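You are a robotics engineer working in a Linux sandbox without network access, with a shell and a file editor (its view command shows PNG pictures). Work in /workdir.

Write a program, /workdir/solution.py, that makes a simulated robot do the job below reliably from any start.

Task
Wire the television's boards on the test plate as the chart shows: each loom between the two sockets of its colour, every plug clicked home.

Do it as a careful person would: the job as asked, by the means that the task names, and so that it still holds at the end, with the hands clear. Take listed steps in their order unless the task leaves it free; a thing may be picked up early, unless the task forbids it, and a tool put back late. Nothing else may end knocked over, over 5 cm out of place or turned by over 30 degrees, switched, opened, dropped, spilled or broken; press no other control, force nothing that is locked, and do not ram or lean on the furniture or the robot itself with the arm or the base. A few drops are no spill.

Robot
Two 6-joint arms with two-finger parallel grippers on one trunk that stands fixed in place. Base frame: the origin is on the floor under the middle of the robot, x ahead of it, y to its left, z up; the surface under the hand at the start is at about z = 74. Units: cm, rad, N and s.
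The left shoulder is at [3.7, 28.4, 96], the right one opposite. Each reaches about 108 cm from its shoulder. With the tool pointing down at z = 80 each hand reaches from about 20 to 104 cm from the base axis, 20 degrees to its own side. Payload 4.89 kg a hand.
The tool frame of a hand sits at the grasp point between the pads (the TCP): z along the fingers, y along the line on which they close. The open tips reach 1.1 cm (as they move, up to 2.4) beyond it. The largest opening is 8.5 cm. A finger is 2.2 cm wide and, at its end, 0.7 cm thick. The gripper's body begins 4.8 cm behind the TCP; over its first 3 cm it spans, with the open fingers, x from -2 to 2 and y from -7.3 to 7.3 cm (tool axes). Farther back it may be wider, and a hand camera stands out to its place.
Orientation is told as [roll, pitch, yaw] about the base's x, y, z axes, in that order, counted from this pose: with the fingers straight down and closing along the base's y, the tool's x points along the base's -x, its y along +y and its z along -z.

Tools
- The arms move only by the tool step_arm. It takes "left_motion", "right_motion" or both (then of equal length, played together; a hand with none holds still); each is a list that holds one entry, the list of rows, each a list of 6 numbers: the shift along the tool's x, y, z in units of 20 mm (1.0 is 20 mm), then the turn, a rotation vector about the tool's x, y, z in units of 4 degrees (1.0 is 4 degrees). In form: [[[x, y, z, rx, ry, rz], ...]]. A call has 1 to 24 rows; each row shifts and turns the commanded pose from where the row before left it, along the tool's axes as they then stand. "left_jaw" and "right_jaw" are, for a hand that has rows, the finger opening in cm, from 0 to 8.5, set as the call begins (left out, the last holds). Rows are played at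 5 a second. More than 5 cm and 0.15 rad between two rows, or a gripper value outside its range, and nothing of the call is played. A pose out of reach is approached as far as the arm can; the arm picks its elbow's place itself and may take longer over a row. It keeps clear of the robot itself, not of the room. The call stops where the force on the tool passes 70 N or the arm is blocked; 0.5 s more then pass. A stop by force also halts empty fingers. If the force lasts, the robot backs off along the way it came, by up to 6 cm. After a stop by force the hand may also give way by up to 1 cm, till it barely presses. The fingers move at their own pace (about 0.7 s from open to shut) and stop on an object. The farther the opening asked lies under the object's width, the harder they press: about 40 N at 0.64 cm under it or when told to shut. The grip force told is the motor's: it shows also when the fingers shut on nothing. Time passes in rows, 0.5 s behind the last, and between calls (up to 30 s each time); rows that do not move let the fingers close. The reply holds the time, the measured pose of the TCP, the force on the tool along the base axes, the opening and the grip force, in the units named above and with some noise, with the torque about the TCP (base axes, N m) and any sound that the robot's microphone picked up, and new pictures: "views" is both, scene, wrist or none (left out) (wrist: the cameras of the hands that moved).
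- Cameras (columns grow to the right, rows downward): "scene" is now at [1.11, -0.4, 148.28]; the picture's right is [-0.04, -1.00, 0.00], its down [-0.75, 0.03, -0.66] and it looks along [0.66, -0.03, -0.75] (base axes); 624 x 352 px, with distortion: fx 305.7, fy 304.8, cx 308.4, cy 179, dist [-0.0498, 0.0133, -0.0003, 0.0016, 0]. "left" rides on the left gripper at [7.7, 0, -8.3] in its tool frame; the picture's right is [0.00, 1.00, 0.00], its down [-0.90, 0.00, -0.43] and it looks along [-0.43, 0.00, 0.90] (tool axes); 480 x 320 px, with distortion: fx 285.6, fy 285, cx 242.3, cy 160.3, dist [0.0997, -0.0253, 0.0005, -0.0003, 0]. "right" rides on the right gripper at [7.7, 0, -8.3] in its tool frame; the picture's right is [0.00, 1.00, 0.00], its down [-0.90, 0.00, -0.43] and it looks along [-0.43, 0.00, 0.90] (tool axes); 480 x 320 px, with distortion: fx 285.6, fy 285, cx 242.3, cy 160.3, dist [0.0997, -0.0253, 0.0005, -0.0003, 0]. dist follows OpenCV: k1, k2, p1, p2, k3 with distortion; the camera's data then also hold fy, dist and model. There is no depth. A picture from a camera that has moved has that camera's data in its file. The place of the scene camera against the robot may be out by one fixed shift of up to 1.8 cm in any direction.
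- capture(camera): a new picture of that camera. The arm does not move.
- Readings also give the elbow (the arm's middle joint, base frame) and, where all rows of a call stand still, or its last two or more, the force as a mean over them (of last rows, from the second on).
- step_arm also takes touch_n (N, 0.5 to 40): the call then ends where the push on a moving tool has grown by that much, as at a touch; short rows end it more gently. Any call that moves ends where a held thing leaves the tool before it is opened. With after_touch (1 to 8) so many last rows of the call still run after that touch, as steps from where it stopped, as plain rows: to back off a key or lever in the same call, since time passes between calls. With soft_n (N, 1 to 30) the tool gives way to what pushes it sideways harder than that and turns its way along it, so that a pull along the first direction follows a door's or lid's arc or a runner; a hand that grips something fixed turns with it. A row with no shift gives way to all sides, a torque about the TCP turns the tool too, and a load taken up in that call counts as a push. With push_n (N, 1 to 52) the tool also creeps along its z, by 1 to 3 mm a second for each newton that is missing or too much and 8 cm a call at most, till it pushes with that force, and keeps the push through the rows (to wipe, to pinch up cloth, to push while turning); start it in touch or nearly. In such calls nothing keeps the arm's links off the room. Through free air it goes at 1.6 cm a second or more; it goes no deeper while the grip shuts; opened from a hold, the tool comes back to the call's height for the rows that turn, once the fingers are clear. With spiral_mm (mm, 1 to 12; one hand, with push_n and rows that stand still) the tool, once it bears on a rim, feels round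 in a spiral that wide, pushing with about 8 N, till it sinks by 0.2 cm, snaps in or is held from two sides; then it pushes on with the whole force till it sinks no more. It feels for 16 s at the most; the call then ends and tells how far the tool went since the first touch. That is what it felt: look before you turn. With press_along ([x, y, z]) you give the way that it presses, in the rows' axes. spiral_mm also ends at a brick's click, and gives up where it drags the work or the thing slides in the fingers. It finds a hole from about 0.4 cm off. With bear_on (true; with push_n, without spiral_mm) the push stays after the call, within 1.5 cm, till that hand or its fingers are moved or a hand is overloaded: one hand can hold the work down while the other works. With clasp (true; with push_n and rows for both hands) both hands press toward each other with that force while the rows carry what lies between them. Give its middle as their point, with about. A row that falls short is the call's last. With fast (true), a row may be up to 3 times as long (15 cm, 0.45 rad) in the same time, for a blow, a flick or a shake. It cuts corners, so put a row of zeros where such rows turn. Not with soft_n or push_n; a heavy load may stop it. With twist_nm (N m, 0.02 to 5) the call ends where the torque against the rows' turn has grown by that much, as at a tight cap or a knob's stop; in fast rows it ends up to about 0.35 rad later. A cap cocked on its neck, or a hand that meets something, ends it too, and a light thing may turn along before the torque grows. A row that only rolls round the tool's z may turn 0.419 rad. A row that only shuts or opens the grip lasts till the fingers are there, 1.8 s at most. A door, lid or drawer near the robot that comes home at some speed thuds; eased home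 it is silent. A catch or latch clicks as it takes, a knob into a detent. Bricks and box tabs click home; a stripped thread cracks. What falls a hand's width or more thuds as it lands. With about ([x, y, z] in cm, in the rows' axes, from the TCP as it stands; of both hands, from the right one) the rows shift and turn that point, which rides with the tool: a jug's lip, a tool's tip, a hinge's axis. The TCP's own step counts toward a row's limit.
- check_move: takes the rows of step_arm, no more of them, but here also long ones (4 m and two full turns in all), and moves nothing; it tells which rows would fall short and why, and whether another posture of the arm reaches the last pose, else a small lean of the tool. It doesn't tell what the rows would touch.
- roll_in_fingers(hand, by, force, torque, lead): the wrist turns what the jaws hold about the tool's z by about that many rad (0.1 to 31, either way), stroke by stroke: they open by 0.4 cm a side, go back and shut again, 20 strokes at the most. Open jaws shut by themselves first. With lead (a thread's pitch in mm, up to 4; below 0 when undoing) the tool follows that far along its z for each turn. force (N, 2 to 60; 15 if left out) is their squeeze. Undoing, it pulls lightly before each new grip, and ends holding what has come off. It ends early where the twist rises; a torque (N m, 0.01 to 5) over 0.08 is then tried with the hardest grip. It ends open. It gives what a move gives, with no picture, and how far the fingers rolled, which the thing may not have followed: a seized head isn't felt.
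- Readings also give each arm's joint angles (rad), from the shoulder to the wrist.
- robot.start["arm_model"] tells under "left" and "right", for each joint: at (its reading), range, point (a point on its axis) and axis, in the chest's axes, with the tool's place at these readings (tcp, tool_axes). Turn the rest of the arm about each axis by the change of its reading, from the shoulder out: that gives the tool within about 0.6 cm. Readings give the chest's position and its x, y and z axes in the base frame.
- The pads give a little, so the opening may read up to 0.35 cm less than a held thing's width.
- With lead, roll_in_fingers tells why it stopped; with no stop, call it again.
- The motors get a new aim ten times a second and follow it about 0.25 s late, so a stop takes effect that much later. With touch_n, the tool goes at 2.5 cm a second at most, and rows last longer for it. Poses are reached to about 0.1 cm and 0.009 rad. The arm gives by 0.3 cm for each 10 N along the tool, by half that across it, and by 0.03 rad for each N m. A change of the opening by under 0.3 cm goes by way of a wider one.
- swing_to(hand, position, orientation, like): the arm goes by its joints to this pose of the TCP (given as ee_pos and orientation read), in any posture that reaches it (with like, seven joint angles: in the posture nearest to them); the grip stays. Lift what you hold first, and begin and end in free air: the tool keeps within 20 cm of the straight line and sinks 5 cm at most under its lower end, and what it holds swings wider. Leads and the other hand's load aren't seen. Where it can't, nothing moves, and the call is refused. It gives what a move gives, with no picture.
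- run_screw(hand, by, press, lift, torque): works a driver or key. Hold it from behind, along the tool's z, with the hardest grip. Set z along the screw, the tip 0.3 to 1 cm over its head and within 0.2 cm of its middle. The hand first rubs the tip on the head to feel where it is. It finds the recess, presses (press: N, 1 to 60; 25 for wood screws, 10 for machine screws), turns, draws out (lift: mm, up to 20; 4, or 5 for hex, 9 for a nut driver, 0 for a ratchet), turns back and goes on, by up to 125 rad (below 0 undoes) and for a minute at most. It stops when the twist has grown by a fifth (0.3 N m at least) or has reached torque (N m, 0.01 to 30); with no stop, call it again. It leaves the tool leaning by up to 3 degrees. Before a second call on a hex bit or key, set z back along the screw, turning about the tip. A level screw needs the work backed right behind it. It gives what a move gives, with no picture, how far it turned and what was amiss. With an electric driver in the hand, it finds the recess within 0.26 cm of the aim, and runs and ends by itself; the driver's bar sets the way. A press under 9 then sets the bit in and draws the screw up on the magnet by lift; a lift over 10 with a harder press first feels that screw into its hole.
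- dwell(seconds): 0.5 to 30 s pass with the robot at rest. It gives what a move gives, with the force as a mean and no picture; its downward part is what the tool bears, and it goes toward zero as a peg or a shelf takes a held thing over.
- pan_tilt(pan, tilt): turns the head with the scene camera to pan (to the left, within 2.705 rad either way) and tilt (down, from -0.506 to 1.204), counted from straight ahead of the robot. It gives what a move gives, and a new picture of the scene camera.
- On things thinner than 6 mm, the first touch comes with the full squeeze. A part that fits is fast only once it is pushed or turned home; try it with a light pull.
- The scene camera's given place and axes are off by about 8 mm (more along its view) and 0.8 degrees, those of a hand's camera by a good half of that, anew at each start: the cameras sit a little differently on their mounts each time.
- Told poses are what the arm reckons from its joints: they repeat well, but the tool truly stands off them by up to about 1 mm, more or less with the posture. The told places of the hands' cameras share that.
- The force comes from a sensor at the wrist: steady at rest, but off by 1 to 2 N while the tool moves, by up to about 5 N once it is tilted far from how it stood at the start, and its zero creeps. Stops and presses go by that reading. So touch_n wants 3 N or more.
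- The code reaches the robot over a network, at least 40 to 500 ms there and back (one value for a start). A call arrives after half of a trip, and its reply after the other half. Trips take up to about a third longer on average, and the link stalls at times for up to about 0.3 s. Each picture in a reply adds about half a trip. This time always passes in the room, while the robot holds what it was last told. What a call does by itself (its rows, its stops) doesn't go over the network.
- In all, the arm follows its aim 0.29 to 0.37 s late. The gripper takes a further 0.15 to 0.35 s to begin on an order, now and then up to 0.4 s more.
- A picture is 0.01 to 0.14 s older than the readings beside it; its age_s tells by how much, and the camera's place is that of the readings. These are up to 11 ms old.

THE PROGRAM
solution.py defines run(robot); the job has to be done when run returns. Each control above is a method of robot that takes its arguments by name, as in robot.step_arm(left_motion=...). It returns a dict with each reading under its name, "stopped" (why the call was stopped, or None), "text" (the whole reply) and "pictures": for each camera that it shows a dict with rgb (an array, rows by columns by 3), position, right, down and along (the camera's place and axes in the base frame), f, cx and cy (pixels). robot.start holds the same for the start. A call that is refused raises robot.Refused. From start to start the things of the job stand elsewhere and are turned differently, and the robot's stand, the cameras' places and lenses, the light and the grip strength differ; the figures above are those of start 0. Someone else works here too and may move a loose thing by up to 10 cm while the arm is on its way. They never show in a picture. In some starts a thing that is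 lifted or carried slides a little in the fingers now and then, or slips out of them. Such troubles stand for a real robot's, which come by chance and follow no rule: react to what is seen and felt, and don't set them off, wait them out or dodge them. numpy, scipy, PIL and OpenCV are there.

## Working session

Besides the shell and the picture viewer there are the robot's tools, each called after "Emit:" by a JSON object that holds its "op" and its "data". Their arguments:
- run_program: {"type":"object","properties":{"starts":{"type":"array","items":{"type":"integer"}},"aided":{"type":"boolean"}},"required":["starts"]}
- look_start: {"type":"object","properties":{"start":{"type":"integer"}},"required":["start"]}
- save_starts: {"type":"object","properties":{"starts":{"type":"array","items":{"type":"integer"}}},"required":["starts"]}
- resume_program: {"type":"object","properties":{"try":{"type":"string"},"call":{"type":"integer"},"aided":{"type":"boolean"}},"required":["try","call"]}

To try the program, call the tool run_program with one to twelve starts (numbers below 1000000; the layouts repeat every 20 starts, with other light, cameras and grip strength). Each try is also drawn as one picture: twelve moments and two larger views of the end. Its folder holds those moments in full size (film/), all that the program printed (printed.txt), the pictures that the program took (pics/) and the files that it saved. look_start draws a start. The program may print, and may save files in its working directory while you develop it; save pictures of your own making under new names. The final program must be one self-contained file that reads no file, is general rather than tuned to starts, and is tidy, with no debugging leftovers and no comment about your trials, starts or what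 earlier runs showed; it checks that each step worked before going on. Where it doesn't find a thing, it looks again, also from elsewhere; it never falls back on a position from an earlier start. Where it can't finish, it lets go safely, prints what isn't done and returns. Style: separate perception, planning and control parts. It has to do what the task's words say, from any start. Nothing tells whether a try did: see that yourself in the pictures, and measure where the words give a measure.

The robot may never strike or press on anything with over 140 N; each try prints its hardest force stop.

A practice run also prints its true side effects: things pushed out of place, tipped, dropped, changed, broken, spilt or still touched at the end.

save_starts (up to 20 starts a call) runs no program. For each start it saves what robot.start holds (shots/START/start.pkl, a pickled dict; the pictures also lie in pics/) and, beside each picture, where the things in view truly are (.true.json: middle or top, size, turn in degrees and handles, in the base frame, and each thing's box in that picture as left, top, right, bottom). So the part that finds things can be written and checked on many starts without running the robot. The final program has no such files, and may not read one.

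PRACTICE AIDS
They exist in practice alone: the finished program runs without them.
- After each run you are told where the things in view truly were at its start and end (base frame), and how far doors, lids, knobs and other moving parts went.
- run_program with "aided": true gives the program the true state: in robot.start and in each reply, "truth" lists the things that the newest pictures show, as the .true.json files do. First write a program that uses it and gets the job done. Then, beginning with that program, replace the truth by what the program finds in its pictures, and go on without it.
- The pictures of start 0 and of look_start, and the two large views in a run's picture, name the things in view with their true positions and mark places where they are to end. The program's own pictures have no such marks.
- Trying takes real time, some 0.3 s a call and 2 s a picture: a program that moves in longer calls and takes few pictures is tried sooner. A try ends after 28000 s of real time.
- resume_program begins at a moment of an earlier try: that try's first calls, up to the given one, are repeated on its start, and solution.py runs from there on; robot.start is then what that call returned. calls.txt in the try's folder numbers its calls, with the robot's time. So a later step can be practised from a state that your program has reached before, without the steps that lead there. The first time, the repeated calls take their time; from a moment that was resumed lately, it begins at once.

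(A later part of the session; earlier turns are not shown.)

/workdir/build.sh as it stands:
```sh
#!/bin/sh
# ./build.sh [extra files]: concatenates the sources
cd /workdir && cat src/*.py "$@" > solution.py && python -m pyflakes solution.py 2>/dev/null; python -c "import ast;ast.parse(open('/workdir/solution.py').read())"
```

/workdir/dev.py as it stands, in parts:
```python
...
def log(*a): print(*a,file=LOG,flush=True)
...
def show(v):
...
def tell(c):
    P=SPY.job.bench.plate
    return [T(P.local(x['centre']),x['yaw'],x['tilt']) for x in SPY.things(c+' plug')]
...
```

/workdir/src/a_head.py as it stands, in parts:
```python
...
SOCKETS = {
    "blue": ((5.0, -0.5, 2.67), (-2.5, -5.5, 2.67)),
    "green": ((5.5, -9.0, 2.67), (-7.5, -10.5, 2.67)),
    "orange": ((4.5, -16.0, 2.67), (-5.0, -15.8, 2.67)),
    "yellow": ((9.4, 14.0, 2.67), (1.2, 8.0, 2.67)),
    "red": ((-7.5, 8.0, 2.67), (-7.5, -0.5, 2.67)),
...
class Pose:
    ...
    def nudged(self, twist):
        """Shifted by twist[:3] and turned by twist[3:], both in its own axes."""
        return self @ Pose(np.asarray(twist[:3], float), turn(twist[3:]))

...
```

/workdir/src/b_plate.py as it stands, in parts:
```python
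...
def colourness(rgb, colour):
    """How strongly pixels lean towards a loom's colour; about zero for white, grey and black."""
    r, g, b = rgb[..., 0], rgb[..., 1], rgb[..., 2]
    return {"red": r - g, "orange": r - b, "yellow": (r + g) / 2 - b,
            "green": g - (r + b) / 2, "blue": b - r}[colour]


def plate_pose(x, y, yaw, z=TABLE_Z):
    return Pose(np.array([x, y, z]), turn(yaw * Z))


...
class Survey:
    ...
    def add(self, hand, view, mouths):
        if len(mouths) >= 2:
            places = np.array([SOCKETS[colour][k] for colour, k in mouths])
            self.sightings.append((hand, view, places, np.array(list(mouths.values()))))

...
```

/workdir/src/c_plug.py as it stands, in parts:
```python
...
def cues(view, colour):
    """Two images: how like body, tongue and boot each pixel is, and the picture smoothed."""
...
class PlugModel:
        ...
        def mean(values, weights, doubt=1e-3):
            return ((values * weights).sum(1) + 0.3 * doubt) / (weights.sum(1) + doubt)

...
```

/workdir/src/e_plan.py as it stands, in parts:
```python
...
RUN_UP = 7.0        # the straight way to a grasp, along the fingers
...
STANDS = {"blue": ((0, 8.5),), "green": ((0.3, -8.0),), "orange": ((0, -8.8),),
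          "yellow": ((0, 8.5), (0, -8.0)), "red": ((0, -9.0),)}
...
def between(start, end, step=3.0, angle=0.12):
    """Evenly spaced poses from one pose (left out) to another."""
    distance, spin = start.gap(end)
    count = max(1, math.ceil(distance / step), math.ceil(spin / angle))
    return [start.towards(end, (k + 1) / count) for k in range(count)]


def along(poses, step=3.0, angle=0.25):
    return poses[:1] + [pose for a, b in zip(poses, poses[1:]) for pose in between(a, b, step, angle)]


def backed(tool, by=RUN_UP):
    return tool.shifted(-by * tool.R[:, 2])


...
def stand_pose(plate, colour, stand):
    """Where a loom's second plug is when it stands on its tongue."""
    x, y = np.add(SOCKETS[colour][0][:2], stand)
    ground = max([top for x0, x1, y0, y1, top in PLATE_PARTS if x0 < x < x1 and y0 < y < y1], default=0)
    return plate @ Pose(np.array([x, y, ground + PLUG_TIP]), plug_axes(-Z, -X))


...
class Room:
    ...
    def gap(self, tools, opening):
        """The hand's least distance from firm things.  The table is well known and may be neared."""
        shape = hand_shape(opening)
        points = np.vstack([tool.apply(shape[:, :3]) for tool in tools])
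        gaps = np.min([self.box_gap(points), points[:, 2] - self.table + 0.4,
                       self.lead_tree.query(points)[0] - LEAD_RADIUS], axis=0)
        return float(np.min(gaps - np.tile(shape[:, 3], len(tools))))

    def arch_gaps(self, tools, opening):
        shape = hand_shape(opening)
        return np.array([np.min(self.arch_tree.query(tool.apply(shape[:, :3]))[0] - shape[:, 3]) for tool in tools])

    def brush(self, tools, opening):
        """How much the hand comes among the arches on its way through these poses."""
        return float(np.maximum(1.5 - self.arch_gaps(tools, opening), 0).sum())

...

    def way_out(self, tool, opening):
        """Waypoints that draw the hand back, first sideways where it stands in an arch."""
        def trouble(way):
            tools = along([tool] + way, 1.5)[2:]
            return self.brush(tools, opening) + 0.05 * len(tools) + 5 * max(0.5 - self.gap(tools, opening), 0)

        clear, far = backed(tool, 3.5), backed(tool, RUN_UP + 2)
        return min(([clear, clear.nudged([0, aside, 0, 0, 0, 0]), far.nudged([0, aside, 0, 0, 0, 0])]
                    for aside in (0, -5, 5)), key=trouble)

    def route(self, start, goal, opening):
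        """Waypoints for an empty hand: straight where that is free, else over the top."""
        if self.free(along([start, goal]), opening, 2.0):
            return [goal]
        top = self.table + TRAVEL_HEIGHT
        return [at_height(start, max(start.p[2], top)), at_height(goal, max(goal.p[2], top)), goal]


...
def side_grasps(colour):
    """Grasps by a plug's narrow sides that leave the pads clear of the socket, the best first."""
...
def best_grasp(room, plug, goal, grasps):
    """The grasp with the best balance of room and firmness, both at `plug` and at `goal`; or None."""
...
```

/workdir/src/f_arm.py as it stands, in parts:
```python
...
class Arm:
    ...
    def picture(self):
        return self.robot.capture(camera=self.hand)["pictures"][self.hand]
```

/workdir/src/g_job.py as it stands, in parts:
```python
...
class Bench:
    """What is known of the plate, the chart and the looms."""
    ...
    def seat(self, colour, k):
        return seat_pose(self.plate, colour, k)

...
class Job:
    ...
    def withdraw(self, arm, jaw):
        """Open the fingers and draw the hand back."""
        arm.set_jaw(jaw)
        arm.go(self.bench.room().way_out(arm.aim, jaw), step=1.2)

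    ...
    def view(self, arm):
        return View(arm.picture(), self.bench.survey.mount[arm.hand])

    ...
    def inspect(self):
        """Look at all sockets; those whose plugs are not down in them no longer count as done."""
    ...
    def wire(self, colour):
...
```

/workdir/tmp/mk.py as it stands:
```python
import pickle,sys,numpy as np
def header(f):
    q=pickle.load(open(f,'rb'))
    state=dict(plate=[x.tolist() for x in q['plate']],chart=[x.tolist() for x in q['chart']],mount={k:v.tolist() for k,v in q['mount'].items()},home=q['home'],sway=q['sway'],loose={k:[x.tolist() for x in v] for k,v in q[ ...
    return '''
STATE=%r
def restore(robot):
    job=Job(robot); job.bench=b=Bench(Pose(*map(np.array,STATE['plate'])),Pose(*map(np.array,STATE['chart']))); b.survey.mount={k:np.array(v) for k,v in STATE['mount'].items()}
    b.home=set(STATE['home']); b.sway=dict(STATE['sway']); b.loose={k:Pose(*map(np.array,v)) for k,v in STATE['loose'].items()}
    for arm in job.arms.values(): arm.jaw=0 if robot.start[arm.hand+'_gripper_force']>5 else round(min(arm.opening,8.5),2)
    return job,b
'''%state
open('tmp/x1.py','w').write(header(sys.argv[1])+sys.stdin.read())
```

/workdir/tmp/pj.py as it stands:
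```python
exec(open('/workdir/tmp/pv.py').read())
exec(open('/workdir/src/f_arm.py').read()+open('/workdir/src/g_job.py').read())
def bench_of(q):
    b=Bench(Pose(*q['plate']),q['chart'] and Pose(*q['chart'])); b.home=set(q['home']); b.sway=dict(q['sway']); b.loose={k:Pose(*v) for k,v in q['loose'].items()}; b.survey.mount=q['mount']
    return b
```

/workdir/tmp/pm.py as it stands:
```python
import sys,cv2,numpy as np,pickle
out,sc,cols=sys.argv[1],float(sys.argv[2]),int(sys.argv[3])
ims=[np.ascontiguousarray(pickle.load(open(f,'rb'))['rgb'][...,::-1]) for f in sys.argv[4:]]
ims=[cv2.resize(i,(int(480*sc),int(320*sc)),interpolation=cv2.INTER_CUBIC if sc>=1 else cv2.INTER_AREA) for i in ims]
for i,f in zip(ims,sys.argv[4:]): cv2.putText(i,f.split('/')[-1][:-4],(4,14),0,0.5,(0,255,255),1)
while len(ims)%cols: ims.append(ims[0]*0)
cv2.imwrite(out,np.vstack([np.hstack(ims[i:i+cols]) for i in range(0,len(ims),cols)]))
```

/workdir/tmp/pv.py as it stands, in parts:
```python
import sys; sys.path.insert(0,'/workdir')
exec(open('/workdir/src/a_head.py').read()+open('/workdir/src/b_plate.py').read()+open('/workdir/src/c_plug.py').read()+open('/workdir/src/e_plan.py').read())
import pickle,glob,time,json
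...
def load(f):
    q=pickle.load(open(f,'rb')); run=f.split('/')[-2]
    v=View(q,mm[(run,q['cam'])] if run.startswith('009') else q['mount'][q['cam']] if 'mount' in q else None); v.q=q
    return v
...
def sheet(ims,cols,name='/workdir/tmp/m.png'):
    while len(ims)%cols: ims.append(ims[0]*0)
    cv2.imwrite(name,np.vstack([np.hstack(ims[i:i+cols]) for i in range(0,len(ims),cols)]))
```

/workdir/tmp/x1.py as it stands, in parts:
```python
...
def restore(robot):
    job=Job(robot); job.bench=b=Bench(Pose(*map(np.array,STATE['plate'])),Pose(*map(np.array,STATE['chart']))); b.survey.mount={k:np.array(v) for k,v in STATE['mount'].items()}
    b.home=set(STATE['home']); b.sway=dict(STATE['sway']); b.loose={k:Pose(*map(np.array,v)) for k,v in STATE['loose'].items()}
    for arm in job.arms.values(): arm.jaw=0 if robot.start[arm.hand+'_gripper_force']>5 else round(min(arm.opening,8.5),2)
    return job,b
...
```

```bash
cd /workdir && python3 - <<'E'
import re
s=open('src/e_plan.py').read()
old=s[s.index('    def way_out(self, tool, opening):'):s.index('    def route(self, start, goal, opening):')]
new='''    def way_out(self, tool, opening):
        """Waypoints that draw the hand back.  From under an arch it first slips out low and sideways."""
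        def trouble(way):
            tools, rising = along([tool] + way, 1.5), along(([tool] + way)[-2:], 1.5)
            return self.brush(rising, opening) + 0.15 * len(tools) + 10 * max(0.4 - self.gap(tools[2:], opening), 0)

        clear = tool.nudged([1.35, 0, -1.9, 0, 0, 0])
        beside = [clear.nudged([0, aside, 0, 0, 0, 0]) for aside in (-8, -5, 5, 8)]
        return min([[backed(tool, RUN_UP + 2)]] + [[clear, out, backed(out)] for out in beside], key=trouble)

'''
open('src/e_plan.py','w').write(s.replace(old,new))
E
cat > tmp/wo.py <<'E'
exec(open('/workdir/tmp/pj.py').read())
b=Bench(plate_pose(65,0,0),plate_pose(17,0,0,0))
for c in SOCKETS:
    st=STANDS[c][0]
    for k in (0,1):
        room=b.room(c); seat=b.seat(c,k)
        g=best_grasp(room,seat if k==0 else stand_pose(b.plate,c,st),seat,side_grasps(c))
        b.home.add((c,k)); b.loose[c]=stand_pose(b.plate,c,st); b.sway[c]=np.sign(st[1])
        room=b.room(); tool=seat@g.hold
        w=room.way_out(tool,g.jaw)
        print(c,k,'slant %.0f'%np.degrees(np.arcsin(g.hold.R[2,2])),'->',[(x.p-tool.p).round(1).tolist() for x in w])
        clear = tool.nudged([1.35, 0, -1.9, 0, 0, 0])
        for a in (None,-8,-5,5,8):
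            way=[backed(tool,9)] if a is None else [clear,clear.nudged([0,a,0,0,0,0]),backed(clear.nudged([0,a,0,0,0,0]))]
            tools, rising = along([tool] + way, 1.5), along(([tool] + way)[-2:], 1.5)
            print('    ',a,'brush rising %.1f all %.1f gap %.2f'%(room.brush(rising,g.jaw),room.brush(tools,g.jaw),room.gap(tools[2:],g.jaw)),room.arch_gaps(tools,g.jaw).round(1))
E
python3 tmp/wo.py
```

```text
blue 0 slant 55 -> [[-2.2, 0.0, 0.8], [-2.2, -5.0, 0.8], [-6.2, -5.0, 6.5]]
     None brush rising 0.8 all 0.8 gap 2.05 [0.7 1.7 2.3 2.8 3.4 4.1 4.8]
     -8 brush rising 0.0 all 0.8 gap 1.15 [0.7 1.7 2.6 1.8 1.7 2.  2.8 3.8 5.  5.4 5.9 6.5 7.1 7.9]
     -5 brush rising 0.0 all 0.8 gap 1.15 [0.7 1.7 2.6 1.8 1.6 1.9 2.6 3.3 4.  4.6 5.4 6.2]
     5 brush rising 0.0 all 0.8 gap 0.98 [0.7 1.7 2.6 1.8 1.6 1.9 1.7 2.5 3.3 4.1 4.8 5.6]
     8 brush rising 0.0 all 0.8 gap 0.98 [0.7 1.7 2.6 1.8 1.7 2.  1.6 1.6 2.3 3.  3.7 4.4 5.2 5.9]
blue 1 slant 62 -> [[-4.2, 0.0, 7.9]]
     None brush rising 0.5 all 0.5 gap 1.91 [1.4 1.3 1.3 1.5 2.  2.8 3.5 4.3]
     -8 brush rising 0.0 all 0.1 gap 1.21 [1.4 1.7 2.2 1.6 1.6 2.  2.9 3.9 5.  5.7 6.4 7.2 8.  8.9]
     -5 brush rising 0.0 all 0.1 gap 1.21 [1.4 1.7 2.2 1.6 1.6 1.9 2.7 3.4 4.3 5.1 6.  6.9]
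     5 brush rising 0.0 all 0.1 gap 1.21 [1.4 1.7 2.2 1.8 1.6 1.7 2.1 2.5 3.  3.6 4.5 5.3]
     8 brush rising 0.0 all 0.1 gap 1.21 [1.4 1.7 2.2 1.8 1.6 1.7 2.3 3.1 3.8 4.1 4.4 4.7 5.2 5.8]
green 0 slant 55 -> [[-2.2, 0.0, 0.8], [-2.2, -5.0, 0.8], [-6.2, -5.0, 6.5]]
     None brush rising 3.9 all 3.9 gap 1.96 [0.5 0.1 0.3 1.2 2.1 2.7 3.2]
     -8 brush rising 0.0 all 5.3 gap 1.08 [ 0.5 -0.2 -0.4  0.7  1.6  2.4  2.   2.   2.4  3.   3.7  4.5  5.2  6. ]
     -5 brush rising 0.0 all 5.4 gap 1.08 [ 0.5 -0.2 -0.4  0.7  1.6  2.2  2.1  2.8  3.6  4.4  5.1  5.9]
     5 brush rising 10.9 all 22.8 gap 0.59 [ 0.5 -0.2 -0.4 -1.5 -1.1 -0.2 -0.8 -0.3 -0.8 -0.4  0.3  0.1]
     8 brush rising 11.2 all 28.6 gap 0.59 [ 0.5 -0.2 -0.4 -1.6 -1.1 -0.1 -1.  -1.6 -1.7 -0.8 -0.6  0.3  0.4  0.2]
green 1 slant 70 -> [[-1.9, 0.0, 1.3], [-1.9, -5.0, 1.3], [-4.3, -5.0, 7.9]]
     None brush rising 3.1 all 3.1 gap 2.36 [0.7 0.5 0.5 1.2 2.  3.  4. ]
     -8 brush rising 0.0 all 1.7 gap 1.20 [0.7 1.  1.5 1.4 1.3 1.7 2.3 3.1 3.9 4.2 4.5 4.8 5.3 5.9]
     -5 brush rising 0.0 all 1.6 gap 1.20 [0.7 1.  1.5 1.5 1.3 1.6 2.2 2.4 2.8 3.3 4.  4.9]
     5 brush rising 0.0 all 1.6 gap 1.20 [0.7 1.  1.5 1.3 1.5 2.2 3.  3.7 4.5 5.3 6.1 7. ]
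     8 brush rising 0.0 all 1.6 gap 1.20 [0.7 1.  1.5 1.3 1.6 2.3 3.3 4.4 5.6 6.2 6.8 7.5 8.3 9.1]
orange 0 slant 55 -> [[-2.2, 0.0, 0.8], [-2.2, -8.0, 0.8], [-6.2, -8.0, 6.5]]
     None brush rising 17.1 all 17.1 gap 2.00 [-1.5 -2.1 -1.8 -0.8 -0.2 -0.5  0.4]
     -8 brush rising 0.0 all 13.7 gap 1.11 [-1.5 -1.8 -1.9 -0.6  0.5  0.7  1.5  1.6  1.9  2.6  3.   3.3  3.9  4.7]
     -5 brush rising 3.6 all 17.5 gap 1.11 [-1.5 -1.8 -1.9 -0.7  0.5  0.6  1.3  0.4  0.1  0.6  1.7  2.1]
     5 brush rising 13.4 all 36.3 gap 1.11 [-1.5 -1.8 -1.9 -3.2 -3.4 -2.1 -1.  -0.6 -0.1 -1.  -1.6 -0.2]
     8 brush rising 8.8 all 34.9 gap 1.11 [-1.5 -1.8 -1.9 -3.2 -3.2 -1.9 -0.6  0.2 -0.7 -0.5 -0.9  0.   0.8  1.3]
orange 1 slant 55 -> [[-2.2, 0.0, 0.8], [-2.2, -5.0, 0.8], [-6.2, -5.0, 6.5]]
     None brush rising 4.6 all 4.6 gap 1.83 [-0.2  0.4  0.5  0.7  1.4  2.1  3.2]
     -8 brush rising 0.0 all 3.2 gap 1.11 [-0.2  0.4  1.1  1.6  1.6  2.2  2.8  3.7  4.6  4.9  5.3  5.7  6.3  7. ]
     -5 brush rising 0.0 all 3.2 gap 1.11 [-0.2  0.4  1.1  1.7  1.6  2.   2.6  3.1  3.6  4.4  5.2  6.1]
     5 brush rising 0.9 all 8.0 gap -0.43 [-0.2  0.4  1.1  0.2  0.2  0.3  1.2  1.2  1.2  1.9  2.9  3.9]
     8 brush rising 2.2 all 11.0 gap -0.43 [-0.2  0.4  1.1  0.2  0.2  0.5  1.   0.2  0.2  0.5  1.5  2.4  3.4  4.5]
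yellow 0 slant 55 -> [[-2.2, 0.0, 0.8], [-2.2, 5.0, 0.8], [-6.2, 5.0, 6.5]]
     None brush rising 0.8 all 0.8 gap 1.98 [0.7 1.7 1.9 2.5 3.2 3.9 4.7]
     -8 brush rising 9.6 all 11.8 gap 1.10 [ 0.7  1.6  2.2  1.6  1.6  2.   1.1  0.5  0.2  0.4 -0.2 -1.  -0.3  0.5]
     -5 brush rising 0.5 all 1.3 gap 1.10 [0.7 1.6 2.2 1.6 1.6 2.1 1.3 1.4 1.5 1.4 1.7 2.4]
     5 brush rising 0.0 all 0.8 gap 1.10 [0.7 1.6 2.2 1.6 1.6 2.1 2.  2.6 3.4 4.1 4.9 5.6]
     8 brush rising 0.0 all 0.8 gap 1.10 [0.7 1.6 2.2 1.6 1.6 2.3 1.8 1.6 2.  2.7 3.5 4.2 5.  5.8]
yellow 1 slant 55 -> [[-5.2, 0.0, 7.4]]
     None brush rising 0.6 all 0.6 gap 1.98 [1.3 1.2 1.5 2.1 3.1 4.1 5.2]
     -8 brush rising 2.6 all 3.2 gap 0.87 [1.3 1.6 2.2 1.6 1.6 2.3 1.9 1.1 0.3 0.8 1.1 1.2 1.8 2.5]
     -5 brush rising 0.0 all 0.2 gap 1.10 [1.3 1.6 2.2 1.6 1.6 2.1 2.1 2.5 2.9 3.3 3.6 3.9]
     5 brush rising 0.0 all 0.2 gap 0.09 [1.3 1.6 2.2 1.6 1.6 2.1 2.7 3.2 3.6 4.3 5.1 6.1]
     8 brush rising 0.0 all 0.2 gap 0.09 [1.3 1.6 2.2 1.6 1.6 2.3 2.9 3.8 4.6 4.9 5.2 5.7 6.1 6.8]
red 0 slant 55 -> [[-2.2, 0.0, 0.8], [-2.2, -5.0, 0.8], [-6.2, -5.0, 6.5]]
     None brush rising 0.8 all 0.8 gap 2.02 [0.7 1.7 2.1 2.6 3.3 4.  4.8]
     -8 brush rising 0.0 all 0.8 gap 1.13 [0.7 1.7 2.5 1.7 1.6 2.1 2.  1.8 2.  2.6 3.4 4.2 5.  5.8]
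     -5 brush rising 0.0 all 0.8 gap 1.13 [0.7 1.7 2.5 1.7 1.6 2.  2.2 2.8 3.5 4.2 5.  5.7]
     5 brush rising 0.0 all 0.8 gap 1.13 [0.7 1.7 2.5 1.7 1.6 2.  2.7 3.4 4.1 4.7 5.5 6.3]
     8 brush rising 0.0 all 0.8 gap 1.13 [0.7 1.7 2.5 1.7 1.6 2.1 3.  4.  5.2 5.5 6.1 6.6 7.3 8. ]
red 1 slant 55 -> [[-2.2, 0.0, 0.8], [-2.2, -5.0, 0.8], [-6.2, -5.0, 6.5]]
     None brush rising 1.6 all 1.6 gap 2.39 [0.3 1.2 1.5 2.2 2.9 3.7 4.6]
     -8 brush rising 0.0 all 1.4 gap 1.29 [0.3 1.3 2.2 1.8 1.7 2.  2.6 1.9 1.7 2.5 3.4 4.5 5.5 6.6]
     -5 brush rising 0.0 all 1.4 gap 1.29 [0.3 1.3 2.2 1.8 1.7 1.9 2.4 3.  3.5 4.1 4.9 5.6]
     5 brush rising 0.0 all 1.4 gap 1.29 [0.3 1.3 2.2 1.8 1.7 2.1 1.8 2.4 3.2 4.  4.9 5.8]
     8 brush rising 0.0 all 1.4 gap 1.29 [0.3 1.3 2.2 1.8 1.7 2.2 1.8 1.7 2.2 2.9 3.4 4.  4.8 5.6]
```

```bash
cd /workdir && python3 - <<'E'
s=open('src/e_plan.py').read()
s=s.replace('''            tools, rising = along([tool] + way, 1.5), along(([tool] + way)[-2:], 1.5)
            return self.brush(rising, opening) + 0.15 * len(tools) + 10 * max(0.4 - self.gap(tools[2:], opening), 0)
''','''            tools, rising = along([tool] + way, 1.5)[2:], between(*([tool] + way)[-2:], 1.5)
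            return (self.brush(rising, opening) + 0.1 * self.brush(tools, opening) + 0.3 * len(tools)
                    + 10 * max(0.5 - self.gap(tools, opening), 0))
''')
open('src/e_plan.py','w').write(s)
E
python3 tmp/wo.py | grep slant; grep -n -B3 -A12 'plug_in right orange 0' runs/024_start2/log.txt | cut -c1-200
python3 tmp/mk.py runs/024_start2/p119_o_plug_in.pkl <<'E'
def _run(robot):
    job,b=restore(robot); arm=job.arms['right']
    b.home.add(('orange',0)); b.loose['orange']=stand_pose(b.plate,'orange',STANDS['orange'][0]); b.sway['orange']=-1
    job.withdraw(arm,3.4)
    job.wire('orange')
    job.inspect()
    log(sorted(b.home)); log(tell('green'),tell('orange'),tell('blue'))
E
./build.sh dev.py tmp/x1.py
```

```text
blue 0 slant 55 -> [[-5.2, 0.0, 7.4]]
blue 1 slant 62 -> [[-4.2, 0.0, 7.9]]
green 0 slant 55 -> [[-2.2, 0.0, 0.8], [-2.2, -5.0, 0.8], [-6.2, -5.0, 6.5]]
green 1 slant 70 -> [[-1.9, 0.0, 1.3], [-1.9, 5.0, 1.3], [-4.3, 5.0, 7.9]]
orange 0 slant 55 -> [[-2.2, 0.0, 0.8], [-2.2, -8.0, 0.8], [-6.2, -8.0, 6.5]]
orange 1 slant 55 -> [[-2.2, 0.0, 0.8], [-2.2, -5.0, 0.8], [-6.2, -5.0, 6.5]]
yellow 0 slant 55 -> [[-5.2, 0.0, 7.4]]
yellow 1 slant 55 -> [[-5.2, 0.0, 7.4]]
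red 0 slant 55 -> [[-5.2, 0.0, 7.4]]
red 1 slant 55 -> [[-5.2, 0.0, 7.4]]
51-   plan_first P([12.80 -26.48 0.50] a[-0.15 0.99 0] n[0 0 1.00]) twin [0 -4.61 0.01] (0, -8.8) swing 0 top 23
52-[110] close_on right P([12.80 -26.48 0.50] a[-0.15 0.99 0] n[0 0 1.00]) G(slant55 at[0.40 0 0.04] play0.50 c0.14)
53-   opening 2.08 off [0.08 0 0.04]
54:[117] plug_in right orange 0 G(slant55 at[0.40 0 0.04] play0.50 c0.14)
55-   refine 0.67 by [0 0.04 -0.01] [0 0 0] P([4.65 -15.99 5.75] a[0 -0.01 -1.00] n[-1.00 0 0]) truth [[4.66 -16.02 5.71] y179 t1]
56-   press (4,) True went [-0.24 -0.05 -0.94] force [1.70 -0.50 3.90] opening 2.13
57-   truth [[4.76 -25.22 1.41] y180 t1, [4.46 -16.02 3.21] y180 t1]
58-      [123] ['heard: pop']
59-[123] second_plug orange
60-[123] look_closely right orange [78.04 -15.78 75.34]
61-   look_closely -> [P([4.91 -25.18 1.33] a[0.04 0 -1.00] n[1.00 -0.02 0.04]) [. .]]
62-   truth [[4.76 -25.22 1.31] y-180 t0, [4.46 -16.02 3.21] y180 t0]
63-   refine 0.68 by [0.02 0 0] [0 0 -1.00] P([4.92 -25.18 1.33] a[0.05 0 -1.00] n[1.00 -0.01 0.05]) truth [[4.76 -25.22 1.31] y-180 t0]
64-[133] close_on right P([4.92 -25.18 1.33] a[0.05 0 -1.00] n[-1.00 0.01 -0.05]) G(slant55 at[0.25 0 -0.07] play0.65 c0.06)
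65-   opening 2.13 off [0.03 -0.07 -0.03]
66-[137] plug_in right orange 1 G(slant55 at[0.25 0 -0.07] play0.65 c0.06)
```

Emit:
{"op": "resume_program", "data": {"try": "024_start2", "call": 121, "aided": true}}

```text
start 2: the program ran to its end; ended at 354 s after 28 calls; force stops 0; side effects: none; picture: runs/027_start2/film.png
truly, at the start (base frame, cm): red loom middle [53.5, 41.5, 74.3]; red plug middle [55.5, 33.1, 74.5], turned -47.0 degrees; red plug middle [59.5, 35.4, 74.5], turned -109.0 degrees; yellow loom middle [77.6, 41.1, 74.3]; yellow plug middle [73.3, 33.7, 74.5], turned 44.0 degrees; yellow plug middle [77.8, 32.6, 74.5], turned 92.0 degrees; blue loom middle [72.9, -21.6, 74.3]; blue plug middle [71.1, -13.2, 74.5], turned 80.0 degrees; blue plug middle [75.7, -13.4, 74.5], turned 99.0 degrees; green loom middle [52.3, -18.6, 74.3]; green plug middle [51.9, -10.0, 74.5], turned -85.0 degrees; green plug middle [56.4, -11.1, 74.5], turned -117.0 degrees; orange loom middle [85.2, -26.0, 74.3]; orange plug middle [81.7, -18.1, 74.5], turned 20.0 degrees; orange plug middle [86.3, -17.5, 74.5], turned -107.0 degrees
truly, at the end (base frame, cm): red loom middle [53.5, 41.5, 74.3]; red plug middle [55.5, 33.1, 74.5], turned -47.0 degrees; red plug middle [59.5, 35.4, 74.5], turned -109.0 degrees; yellow loom middle [77.6, 41.1, 74.3]; yellow plug middle [73.3, 33.7, 74.5], turned 44.0 degrees; yellow plug middle [77.8, 32.6, 74.5], turned 92.0 degrees; blue loom middle [74.4, 8.0, 84.5]; blue plug middle [78.5, 8.5, 77.3], turned 180.0 degrees; blue plug middle [71.1, 3.5, 77.3], turned 180.0 degrees; green loom middle [72.9, -2.3, 84.6]; green plug middle [66.0, -1.5, 77.2], turned -179.0 degrees; green plug middle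 [79.0, 0.0, 77.3], turned 179.0 degrees; orange loom middle [73.5, -8.6, 84.9]; orange plug middle [68.5, -6.8, 77.3], turned 178.0 degrees; orange plug middle [78.0, -7.0, 77.2], turned 180.0 degrees; wiring chart middle [101.5, 8.1, 87.3], turned -93.0 degrees
```

```bash
cd /workdir && cat runs/027_start2/log.txt | cut -c1-220; python3 tmp/pm.py tmp/m.png 1.0 3 runs/027_start2/p*.pkl
```

```text
[2] second_plug orange
[2] look_closely right orange [78.04 -15.78 75.34]
   look_closely -> [P([4.90 -25.20 1.35] a[0.04 0 -1.00] n[1.00 -0.03 0.04]) [. .]]
   truth [[4.76 -25.22 1.31] y-180 t0, [4.46 -16.02 3.21] y180 t0]
   refine 0.68 by [0.01 -0.01 0] [0 0 0] P([4.91 -25.18 1.35] a[0.04 -0.01 -1.00] n[1.00 -0.03 0.04]) truth [[4.76 -25.22 1.31] y-180 t0]
[12] close_on right P([4.91 -25.18 1.35] a[0.04 -0.01 -1.00] n[-1.00 0.03 -0.04]) G(slant55 at[0.25 0 -0.07] play0.65 c0.06)
   opening 2.13 off [0.01 0.08 -0.08]
[16] plug_in right orange 1 G(slant55 at[0.25 0 -0.07] play0.65 c0.06)
   refine 0.68 by [0 0.05 -0.11] [-2.00 0 -2.00] P([-4.99 -15.71 5.92] a[-0.01 0.03 -1.00] n[-1.00 -0.04 0]) truth [[-5.14 -15.72 5.91] y-179 t1]
   press (4,) True went [-0.06 0 -1.08] force [1.00 -1.00 3.30] opening 2.13
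   truth [[-5.04 -15.82 3.31] y178 t2]
[22] inspect
   height green [-7.50 -10.50] 0.30 0.36
[('blue', 0), ('blue', 1), ('green', 0), ('green', 1), ('orange', 0), ('orange', 1)]
[[-7.54 -10.52 3.21] y-179 t0, [5.46 -9.02 3.31] y179 t0] [[-5.04 -15.82 3.31] y178 t1, [4.46 -16.02 3.21] y180 t0] [[4.96 -0.52 3.31] y180 t2, [-2.44 -5.52 3.31] y180 t6]
real time 94 s
```

View /workdir/tmp/m.png

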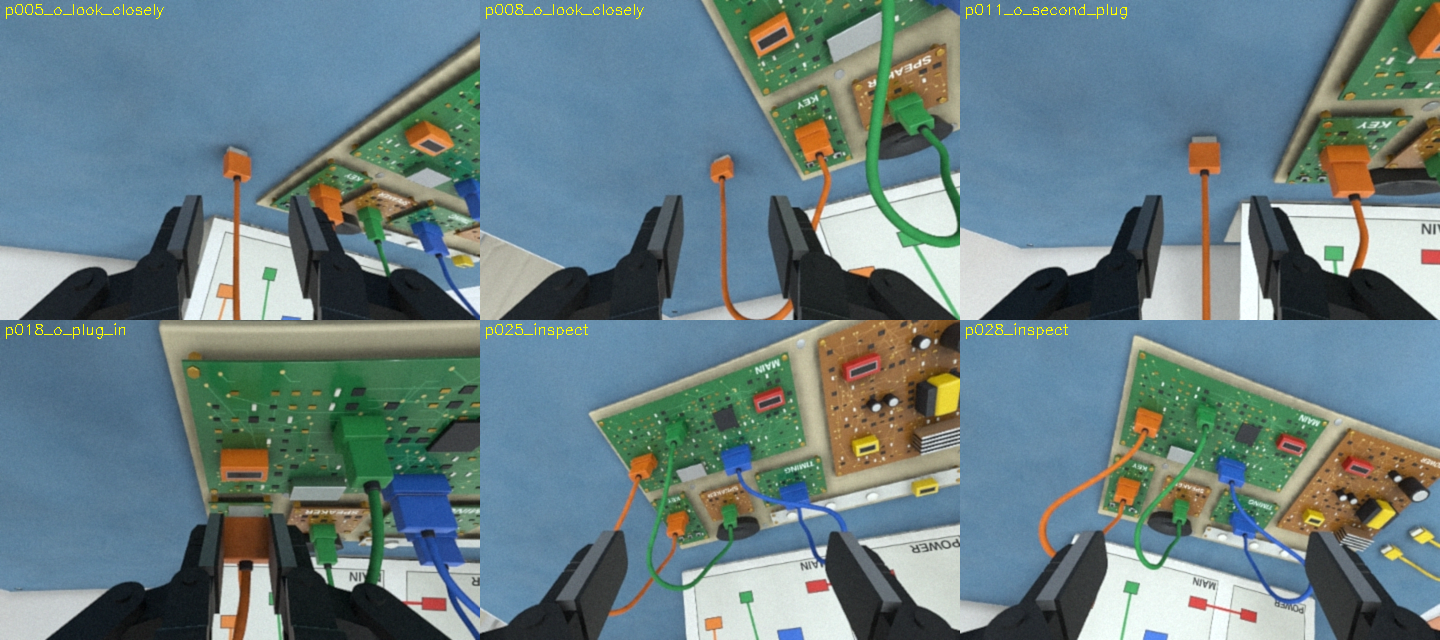

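```bash
cd /workdir && sed -n 1,60p runs/024_start4/log.txt | cut -c1-260; ls runs/024_start4 | head -50; head -80 runs/024_start4/calls.txt | tail -35 | cut -c1-200
```

```text
[0] find_bench
   plate [63.55 4.08 73.95] 0.08 chart [15.90 5.90 0] rms 0.26 [10, 4, 5, 6, 9, 4, 5, 6]
[20] first_plug blue
   plan_first P([-2.78 -25.94 0.50] a[0.02 1.00 0] n[0 0 1.00]) twin [0 4.61 0.08] (0, 8.5) swing 0 top 24
   refine 0.68 by [0 0.01 -0.06] [0 0 0] P([-2.76 -26.00 0.50] a[0.02 1.00 0] n[0 0 1.00]) truth [[-2.78 -25.97 0.55] y83 t90]
   refine 0.71 by [0 0.02 -0.07] [0 0 0] P([1.86 -26.03 0.50] a[0.01 1.00 0] n[0 0 1.00]) truth [[1.82 -26.08 0.55] y102 t90]
   plan_first P([-2.76 -26.00 0.50] a[0.02 1.00 0] n[0 0 1.00]) twin [0 4.62 0.05] (0, 8.5) swing 0 top 24
[28] close_on right P([-2.76 -26.00 0.50] a[0.02 1.00 0] n[0 0 1.00]) G(slant55 at[0.48 0 -0.60] play0.65 c0.28)
   opening 2.79 off [-0.11 -0.12 0.01]
[35] plug_in right blue 0 G(slant55 at[0.48 0 -0.60] play0.65 c0.28)
   refine 0.67 by [0 0.05 0.22] [0 0 0] P([5.03 -0.43 5.64] a[0 0 -1.00] n[-1.00 0 0]) truth [[4.95 -0.48 5.75] y180 t3]
   press (4,) True went [-0.17 0.01 -1.16] force [-1.90 0.50 1.40] opening 2.79
   truth [[4.95 -0.58 3.25] y179 t1, [5.57 8.21 1.95] y176 t0]
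[41] second_plug blue
[41] look_closely right blue [68.54 12.08 75.80]
   look_closely -> [P([5.68 8.29 1.94] a[0.02 0.02 -1.00] n[0.99 -0.14 0.01]) [. .]]
   truth [[4.95 -0.58 3.25] y179 t0, [5.57 8.21 1.95] y176 t0]
   refine 0.60 by [0.07 0.04 0.02] [-1.00 2.00 -5.00] P([5.74 8.24 1.92] a[0.05 0 -1.00] n[1.00 -0.05 0.05]) truth [[5.57 8.21 1.95] y176 t0]
[51] close_on right P([5.74 8.24 1.92] a[0.05 0 -1.00] n[-1.00 0.05 -0.05]) G(slant62 at[0.25 0 -0.44] play0.65 c0.20)
   opening 2.79 off [0.09 0.05 -0.04]
[55] plug_in right blue 1 G(slant62 at[0.25 0 -0.44] play0.65 c0.20)
   TROUBLE in plug_in the plug has slipped out of the fingers
   TROUBLE in second_plug the plug has slipped out of the fingers
[56] recover
[59] second_plug blue
[59] look_closely right blue [69.21 12.37 75.89]
      [66] check: right hand would fall short: row 1 (row 1: joint 3 at its end (1 is at the shoulder); short by 1.1 cm and 0.14 rad; no clear posture reaches the last pose from 
   look_closely -> [P([7.33 4.40 2.41] a[0.54 -0.82 -0.21] n[0.73 0.32 0.60]) [. . .]]
   truth [[4.95 -0.58 3.25] y179 t0, [7.06 4.51 2.35] y-154 t50]
[69] shift_plug right blue P([7.33 4.40 2.41] a[0.54 -0.82 -0.21] n[0.73 0.32 0.60]) P([5.00 8.00 1.85] a[0 0 -1.00] n[-1.00 0 0]) .
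      [70] check: right hand would fall short: row 2, 3, 4, 5, 6 (row 2: joint 3 at its end (1 is at the shoulder); short by 4.1 cm and 1.187 rad; another posture of the arm reac
   shift_plug -> False
   TROUBLE in second_plug the second plug cannot be taken
[70] recover
[70] second_plug blue
[70] look_closely right blue [70.87 8.49 76.36]
   look_closely -> [P([7.23 4.77 2.25] a[0.57 -0.59 -0.57] n[-0.82 -0.34 -0.47]) [. . .]]
   truth [[4.95 -0.58 3.25] y179 t0, [7.06 4.51 2.35] y-154 t50]
[80] shift_plug right blue P([7.23 4.77 2.25] a[0.57 -0.59 -0.57] n[-0.82 -0.34 -0.47]) P([5.00 8.00 1.85] a[0 0 -1.00] n[-1.00 0 0]) .
[82] close_on right P([7.23 4.77 2.25] a[0.57 -0.59 -0.57] n[-0.82 -0.34 -0.47]) G(slant50 at[-0.20 0.35 -2.36] play0.55 c0.11)
   opening 0.04 off [0 0.04 -0.02]
   shift_plug -> True
[89] second_plug blue
[89] look_closely right blue [68.54 12.08 75.80]
   look_closely -> [P([3.57 6.68 3.04] a[-0.34 -0.31 -0.89] n[-0.94 0.12 0.31]) [. .]]
   truth [[4.95 -0.58 3.25] y179 t0, [3.56 6.62 3.05] y179 t26]
   refine 0.59 by [0 -0.03 -0.01] [0 -3.00 -4.00] P([3.57 6.65 3.05] a[-0.29 -0.31 -0.91] n[-0.95 0.04 0.30]) truth [[3.56 6.62 3.05] y179 t26]
[99] close_on right P([3.57 6.65 3.05] a[-0.29 -0.31 -0.91] n[-0.95 0.04 0.30]) G(slant55 at[0.25 0 -0.52] play0.65 c0.19)
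   opening 2.79 off [0.06 0.01 0.10]
[103] plug_in right blue 1 G(slant55 at[0.25 0 -0.52] play0.65 c0.19)
   refine 0.61 by [0 0.14 0.04] [0 0 0] P([-2.49 -5.36 5.72] a[0 0 -1.00] n[-1.00 0.01 0]) truth [[-2.55 -5.47 5.65] y-180 t5]
   press (4,) True went [-0.08 -0.04 -0.89] force [-1.00 1.00 1.70] opening 2.79
   truth [[4.95 -0.58 3.25] y179 t0, [-2.55 -5.57 3.25] y-179 t3]
[109] first_plug green
   plan_first P([-14.70 -23.12 0.50] a[0.16 0.99 0] n[0 0 1.00]) twin [0 -4.56 -0.13] (0.3, -8.0) swing 0 top 23
   refine 0.67 by [0 -0.01 -0.06] [2.00 0 0] P([-14.72 -23.18 0.50] a[0.12 0.99 0] n[0 0 1.00]) truth [[-14.68 -23.16 0.55] y-111 t90]
   refine 0.60 by [0 -0.03 -0.05] [0 0 0] P([-19.27 -22.59 0.50] a[0.14 0.99 0] n[0 0 1.00]) truth [[-19.28 -22.55 0.55] y-79 t90]
   plan_first P([-14.72 -23.18 0.50] a[0.12 0.99 0] n[0 0 1.00]) twin [0 -4.59 0.02] (0.3, -8.0) swing 0 top 23
[117] close_on right P([-14.72 -23.18 0.50] a[0.12 0.99 0] n[0 0 1.00]) G(slant55 at[0.40 0 0.04] play0.65 c0.10)
   opening 1.48 off [0.04 0 0.06]
calls.txt
film
film.png
log.txt
p003_find_bench.pkl
p005_find_bench.pkl
p007_find_bench.pkl
p009_find_bench.pkl
p011_find_bench.pkl
p014_find_bench.pkl
p016_find_bench.pkl
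p018_find_bench.pkl
p020_find_bench.pkl
p022_look_over.pkl
p026_b_first_plug.pkl
p037_b_plug_in.pkl
p044_b_look_closely.pkl
p047_b_look_closely.pkl
p050_b_second_plug.pkl
p062_b_look_closely.pkl
p065_b_look_closely.pkl
p069_b_look_closely.pkl
p073_b_look_closely.pkl
p076_b_look_closely.pkl
p080_b_look_closely.pkl
p092_b_look_closely.pkl
p095_b_look_closely.pkl
p098_b_second_plug.pkl
p105_b_plug_in.pkl
p111_look_over.pkl
p115_g_first_plug.pkl
p126_g_plug_in.pkl
p133_g_look_closely.pkl
p136_g_look_closely.pkl
p139_g_second_plug.pkl
p146_g_plug_in.pkl
p152_look_over.pkl
p156_o_first_plug.pkl
p167_o_plug_in.pkl
p174_o_look_closely.pkl
p177_o_look_closely.pkl
p180_o_second_plug.pkl
p187_o_plug_in.pkl
p194_look_over.pkl
p198_y_first_plug.pkl
p209_y_plug_in.pkl
p216_y_look_closely.pkl
p219_y_look_closely.pkl
p222_y_second_plug.pkl
p229_y_plug_in.pkl
46 99.0 s step_arm
47 99.2 s capture
48 101.2 s check_move
49 103.7 s step_arm
50 103.8 s capture
51 104.7 s check_move
52 106.8 s step_arm
53 108.8 s step_arm
54 111.2 s step_arm
55 115.8 s step_arm
56 117.2 s step_arm
57 122.0 s step_arm
58 125.4 s step_arm
59 128.1 s step_arm
60 128.3 s check_move
61 130.3 s step_arm
62 130.4 s capture
63 130.7 s check_move
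64 133.8 s step_arm
65 133.9 s capture
66 135.6 s check_move
67 135.7 s check_move
68 137.9 s step_arm
69 138.1 s capture
70 143.9 s check_move
71 144.1 s check_move
72 148.1 s step_arm
73 148.3 s capture
74 148.5 s check_move
75 152.9 s step_arm
76 153.1 s capture
77 154.7 s check_move
78 160.3 s step_arm
79 161.3 s step_arm
80 161.5 s capture
```

```bash
cd /workdir && python3 tmp/mk.py runs/024_start4/p050_b_second_plug.pkl <<'E'
def _run(robot):
    job,b=restore(robot); arm=job.arms['right']
    log(robot.start['text'][:1200])
    log(show(arm.pose),arm.opening)
    arm.picture(); log(tell('blue'))
    robot.capture(camera='scene'); log(tell('blue'))
    r=robot.dwell(seconds=1.0); log(r['right_grip_width'],r['right_gripper_force'])
    arm.picture(); log(tell('blue'))
E
./build.sh dev.py tmp/x1.py
```

```text
(no output)
```

Emit:
{"op": "resume_program", "data": {"try": "024_start4", "call": 55, "aided": true}}

```text
start 4: the program ran to its end; ended at 118 s after 4 calls; force stops 0; side effects: blue loom is still touched; picture: runs/028_start4/film.png
truly, at the start (base frame, cm): red loom middle [50.8, 38.1, 74.3]; red plug middle [50.4, 29.5, 74.5], turned -63.0 degrees; red plug middle [54.9, 30.5, 74.5], turned -126.0 degrees; yellow loom middle [68.3, 35.6, 74.3]; yellow plug middle [67.2, 27.1, 74.5], turned 66.0 degrees; yellow plug middle [71.7, 27.7, 74.5], turned 114.0 degrees; blue loom middle [63.1, -30.2, 74.3]; blue plug middle [60.8, -21.9, 74.5], turned 83.0 degrees; blue plug middle [65.4, -22.0, 74.5], turned 102.0 degrees; green loom middle [45.6, -27.0, 74.3]; green plug middle [44.3, -18.5, 74.5], turned -79.0 degrees; green plug middle [48.9, -19.1, 74.5], turned -111.0 degrees; orange loom middle [72.3, -29.9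, 74.3]; orange plug middle [71.0, -21.4, 74.5], turned 5.0 degrees; orange plug middle [75.6, -22.0, 74.5], turned -122.0 degrees; wiring chart middle [88.7, 9.1, 87.3], turned -94.0 degrees
truly, at the end (base frame, cm): red loom middle [50.8, 38.1, 74.3]; red plug middle [50.4, 29.5, 74.5], turned -63.0 degrees; red plug middle [54.9, 30.5, 74.5], turned -126.0 degrees; yellow loom middle [68.3, 35.6, 74.3]; yellow plug middle [67.2, 27.1, 74.5], turned 66.0 degrees; yellow plug middle [71.7, 27.7, 74.5], turned 114.0 degrees; blue loom middle [64.2, 0.1, 84.3]; blue plug middle [68.5, 3.5, 77.2], turned 179.0 degrees; blue plug middle [63.3, 0.4, 76.6], turned -105.0 degrees; green loom middle [45.6, -27.0, 74.3]; green plug middle [44.3, -18.5, 74.5], turned -79.0 degrees; green plug middle [48.9, -19.1, 74.5], turned -111.0 degrees; orange loom middle [72.3, -29.9, 74.3]; orange plug middle [71.0, -21.4, 74.5], turned 5.0 degrees; orange plug middle [75.6, -22.0, 74.5], turned -122.0 degrees; wiring chart middle [88.7, 9.1, 87.3], turned -94.0 degrees
```

```bash
cd /workdir && cat runs/028_start4/log.txt | cut -c1-260; python3 tmp/pm.py tmp/m.png 1.3 3 runs/028_start4/p*.pkl
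```

```text
time: 115.8
left_ee_pos: [49.96, 55.95, 107.97]
left_orientation: [-0.002, 0.002, 0.002]
left_wrist_force: [-0.3, -0.2, -0.1]
left_torque: [0.0, -0.04, -0.02]
left_grip_width: 8.52
left_gripper_force: 0.0
left_joint angles: [-0.602, -0.108, 0.0, 1.833, 1.724, 1.571, -0.6]
left_elbow: [2.59, 38.78, 138.31]
right_ee_pos: [59.73, -1.36, 82.3]
right_orientation: [0.003, -0.489, -0.003]
right_wrist_force: [-1.0, 1.5, 0.9]
right_torque: [-0.17, -0.12, -0.07]
right_grip_width: 0.29
right_gripper_force: 41.6
right_joint angles: [0.532, 0.611, 0.0, 1.883, 2.925, 1.81, 0.483]
right_elbow: [26.68, -28.99, 130.78]
right joints allow a turn about the tool's z of: [2.443, -3.491]
chest position: [-0.01, -0.02, 95.99]
chest axes: [[1.0, 0.0, 0.0], [0.0, 1.0, 0.0], [0.0, 0.0, 1.0]]
head pan, tilt: [0.019, 0.911]
P([-3.82 -5.43 8.35] a[0.47 0 -0.88] n[-0.88 0 -0.47]) 0.29
[[4.95 -0.58 3.25] y179 t0, [-0.25 -3.68 2.75] y-104 t48]
[[4.95 -0.58 3.25] y179 t0, [-0.25 -3.68 2.65] y-104 t48]
0.29 41.9
[[4.95 -0.58 3.25] y179 t0, [-0.25 -3.68 2.65] y-105 t48]
real time 9 s
```

View /workdir/tmp/m.png

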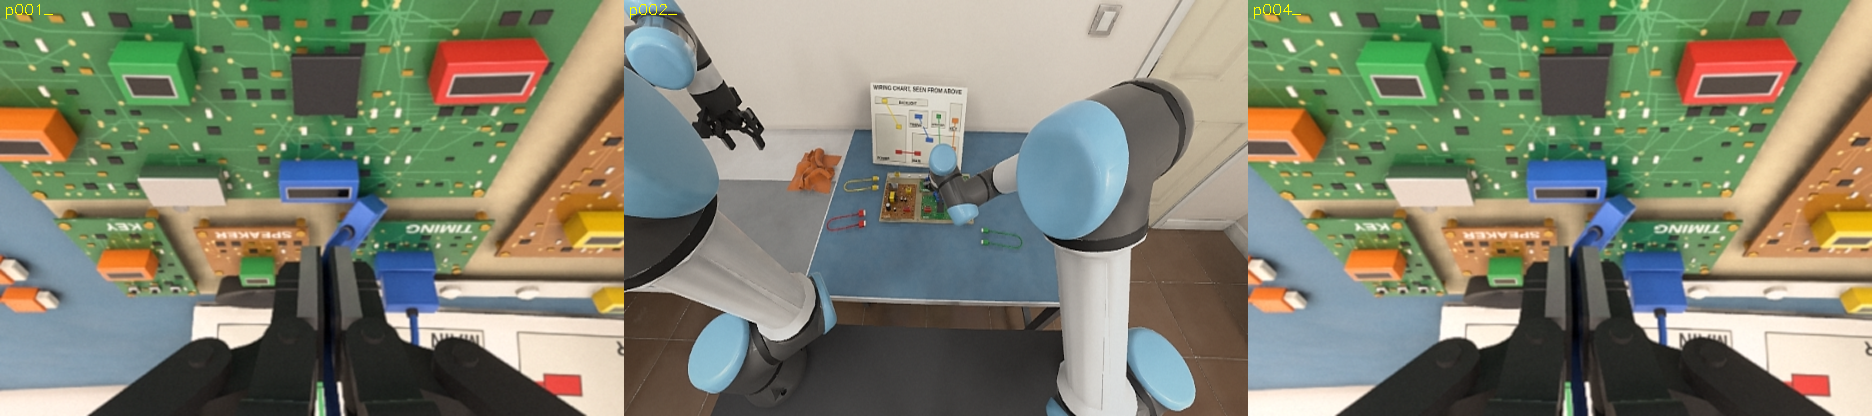

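```bash
cd /workdir && cat > tmp/ld.py <<'E'
exec(open('/workdir/tmp/pj.py').read())
def lead_cue(view,colour):
    smooth=cv2.GaussianBlur(view.rgb,(0,0),0.8)
    tint=colourness(smooth,colour)/(smooth.mean(-1)+40)
    tint=(tint*(0.4+0.6*cv2.dilate(cues(view,colour)[0][...,0],np.ones((3,3))))).astype(np.float32)
    hat=cv2.morphologyEx(tint,cv2.MORPH_TOPHAT,cv2.getStructuringElement(cv2.MORPH_ELLIPSE,(15,15)))
    return tint,hat
fs=[('runs/027_start2/p028_inspect.pkl','green'),('runs/027_start2/p028_inspect.pkl','blue'),('runs/024_start4/p076_b_look_closely.pkl','blue'),(sorted(glob.glob('runs/024_start4/p*inspect.pkl'))[0],'yellow'),(sorted(glob.glob('runs/024_start4/p*inspect.pkl'))[0],'red'),(sorted(glob.glob('runs/024_start5/p*inspect.pkl'))[2],'green')]
ims=[]
for f,c in fs:
    v=load(f); t,h=lead_cue(v,c); print(c,np.percentile(h,[50,90,99,99.8]))
    g=lambda a:np.dstack([np.clip(a*255,0,255).astype(np.uint8)]*3)
    ims+=[v.rgb[...,::-1].astype(np.uint8),g(cues(v,c)[0][...,0]),g(t),g(h*2)]
sheet(ims,4)
E
python3 tmp/ld.py
```

```text
green [0.   0.06 0.27 0.47]
blue [0.   0.03 0.2  0.64]
blue [0.   0.04 0.42 0.7 ]
yellow [0.   0.04 0.3  0.65]
red [0.   0.04 0.52 0.93]
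green [0.   0.07 0.29 0.43]
```

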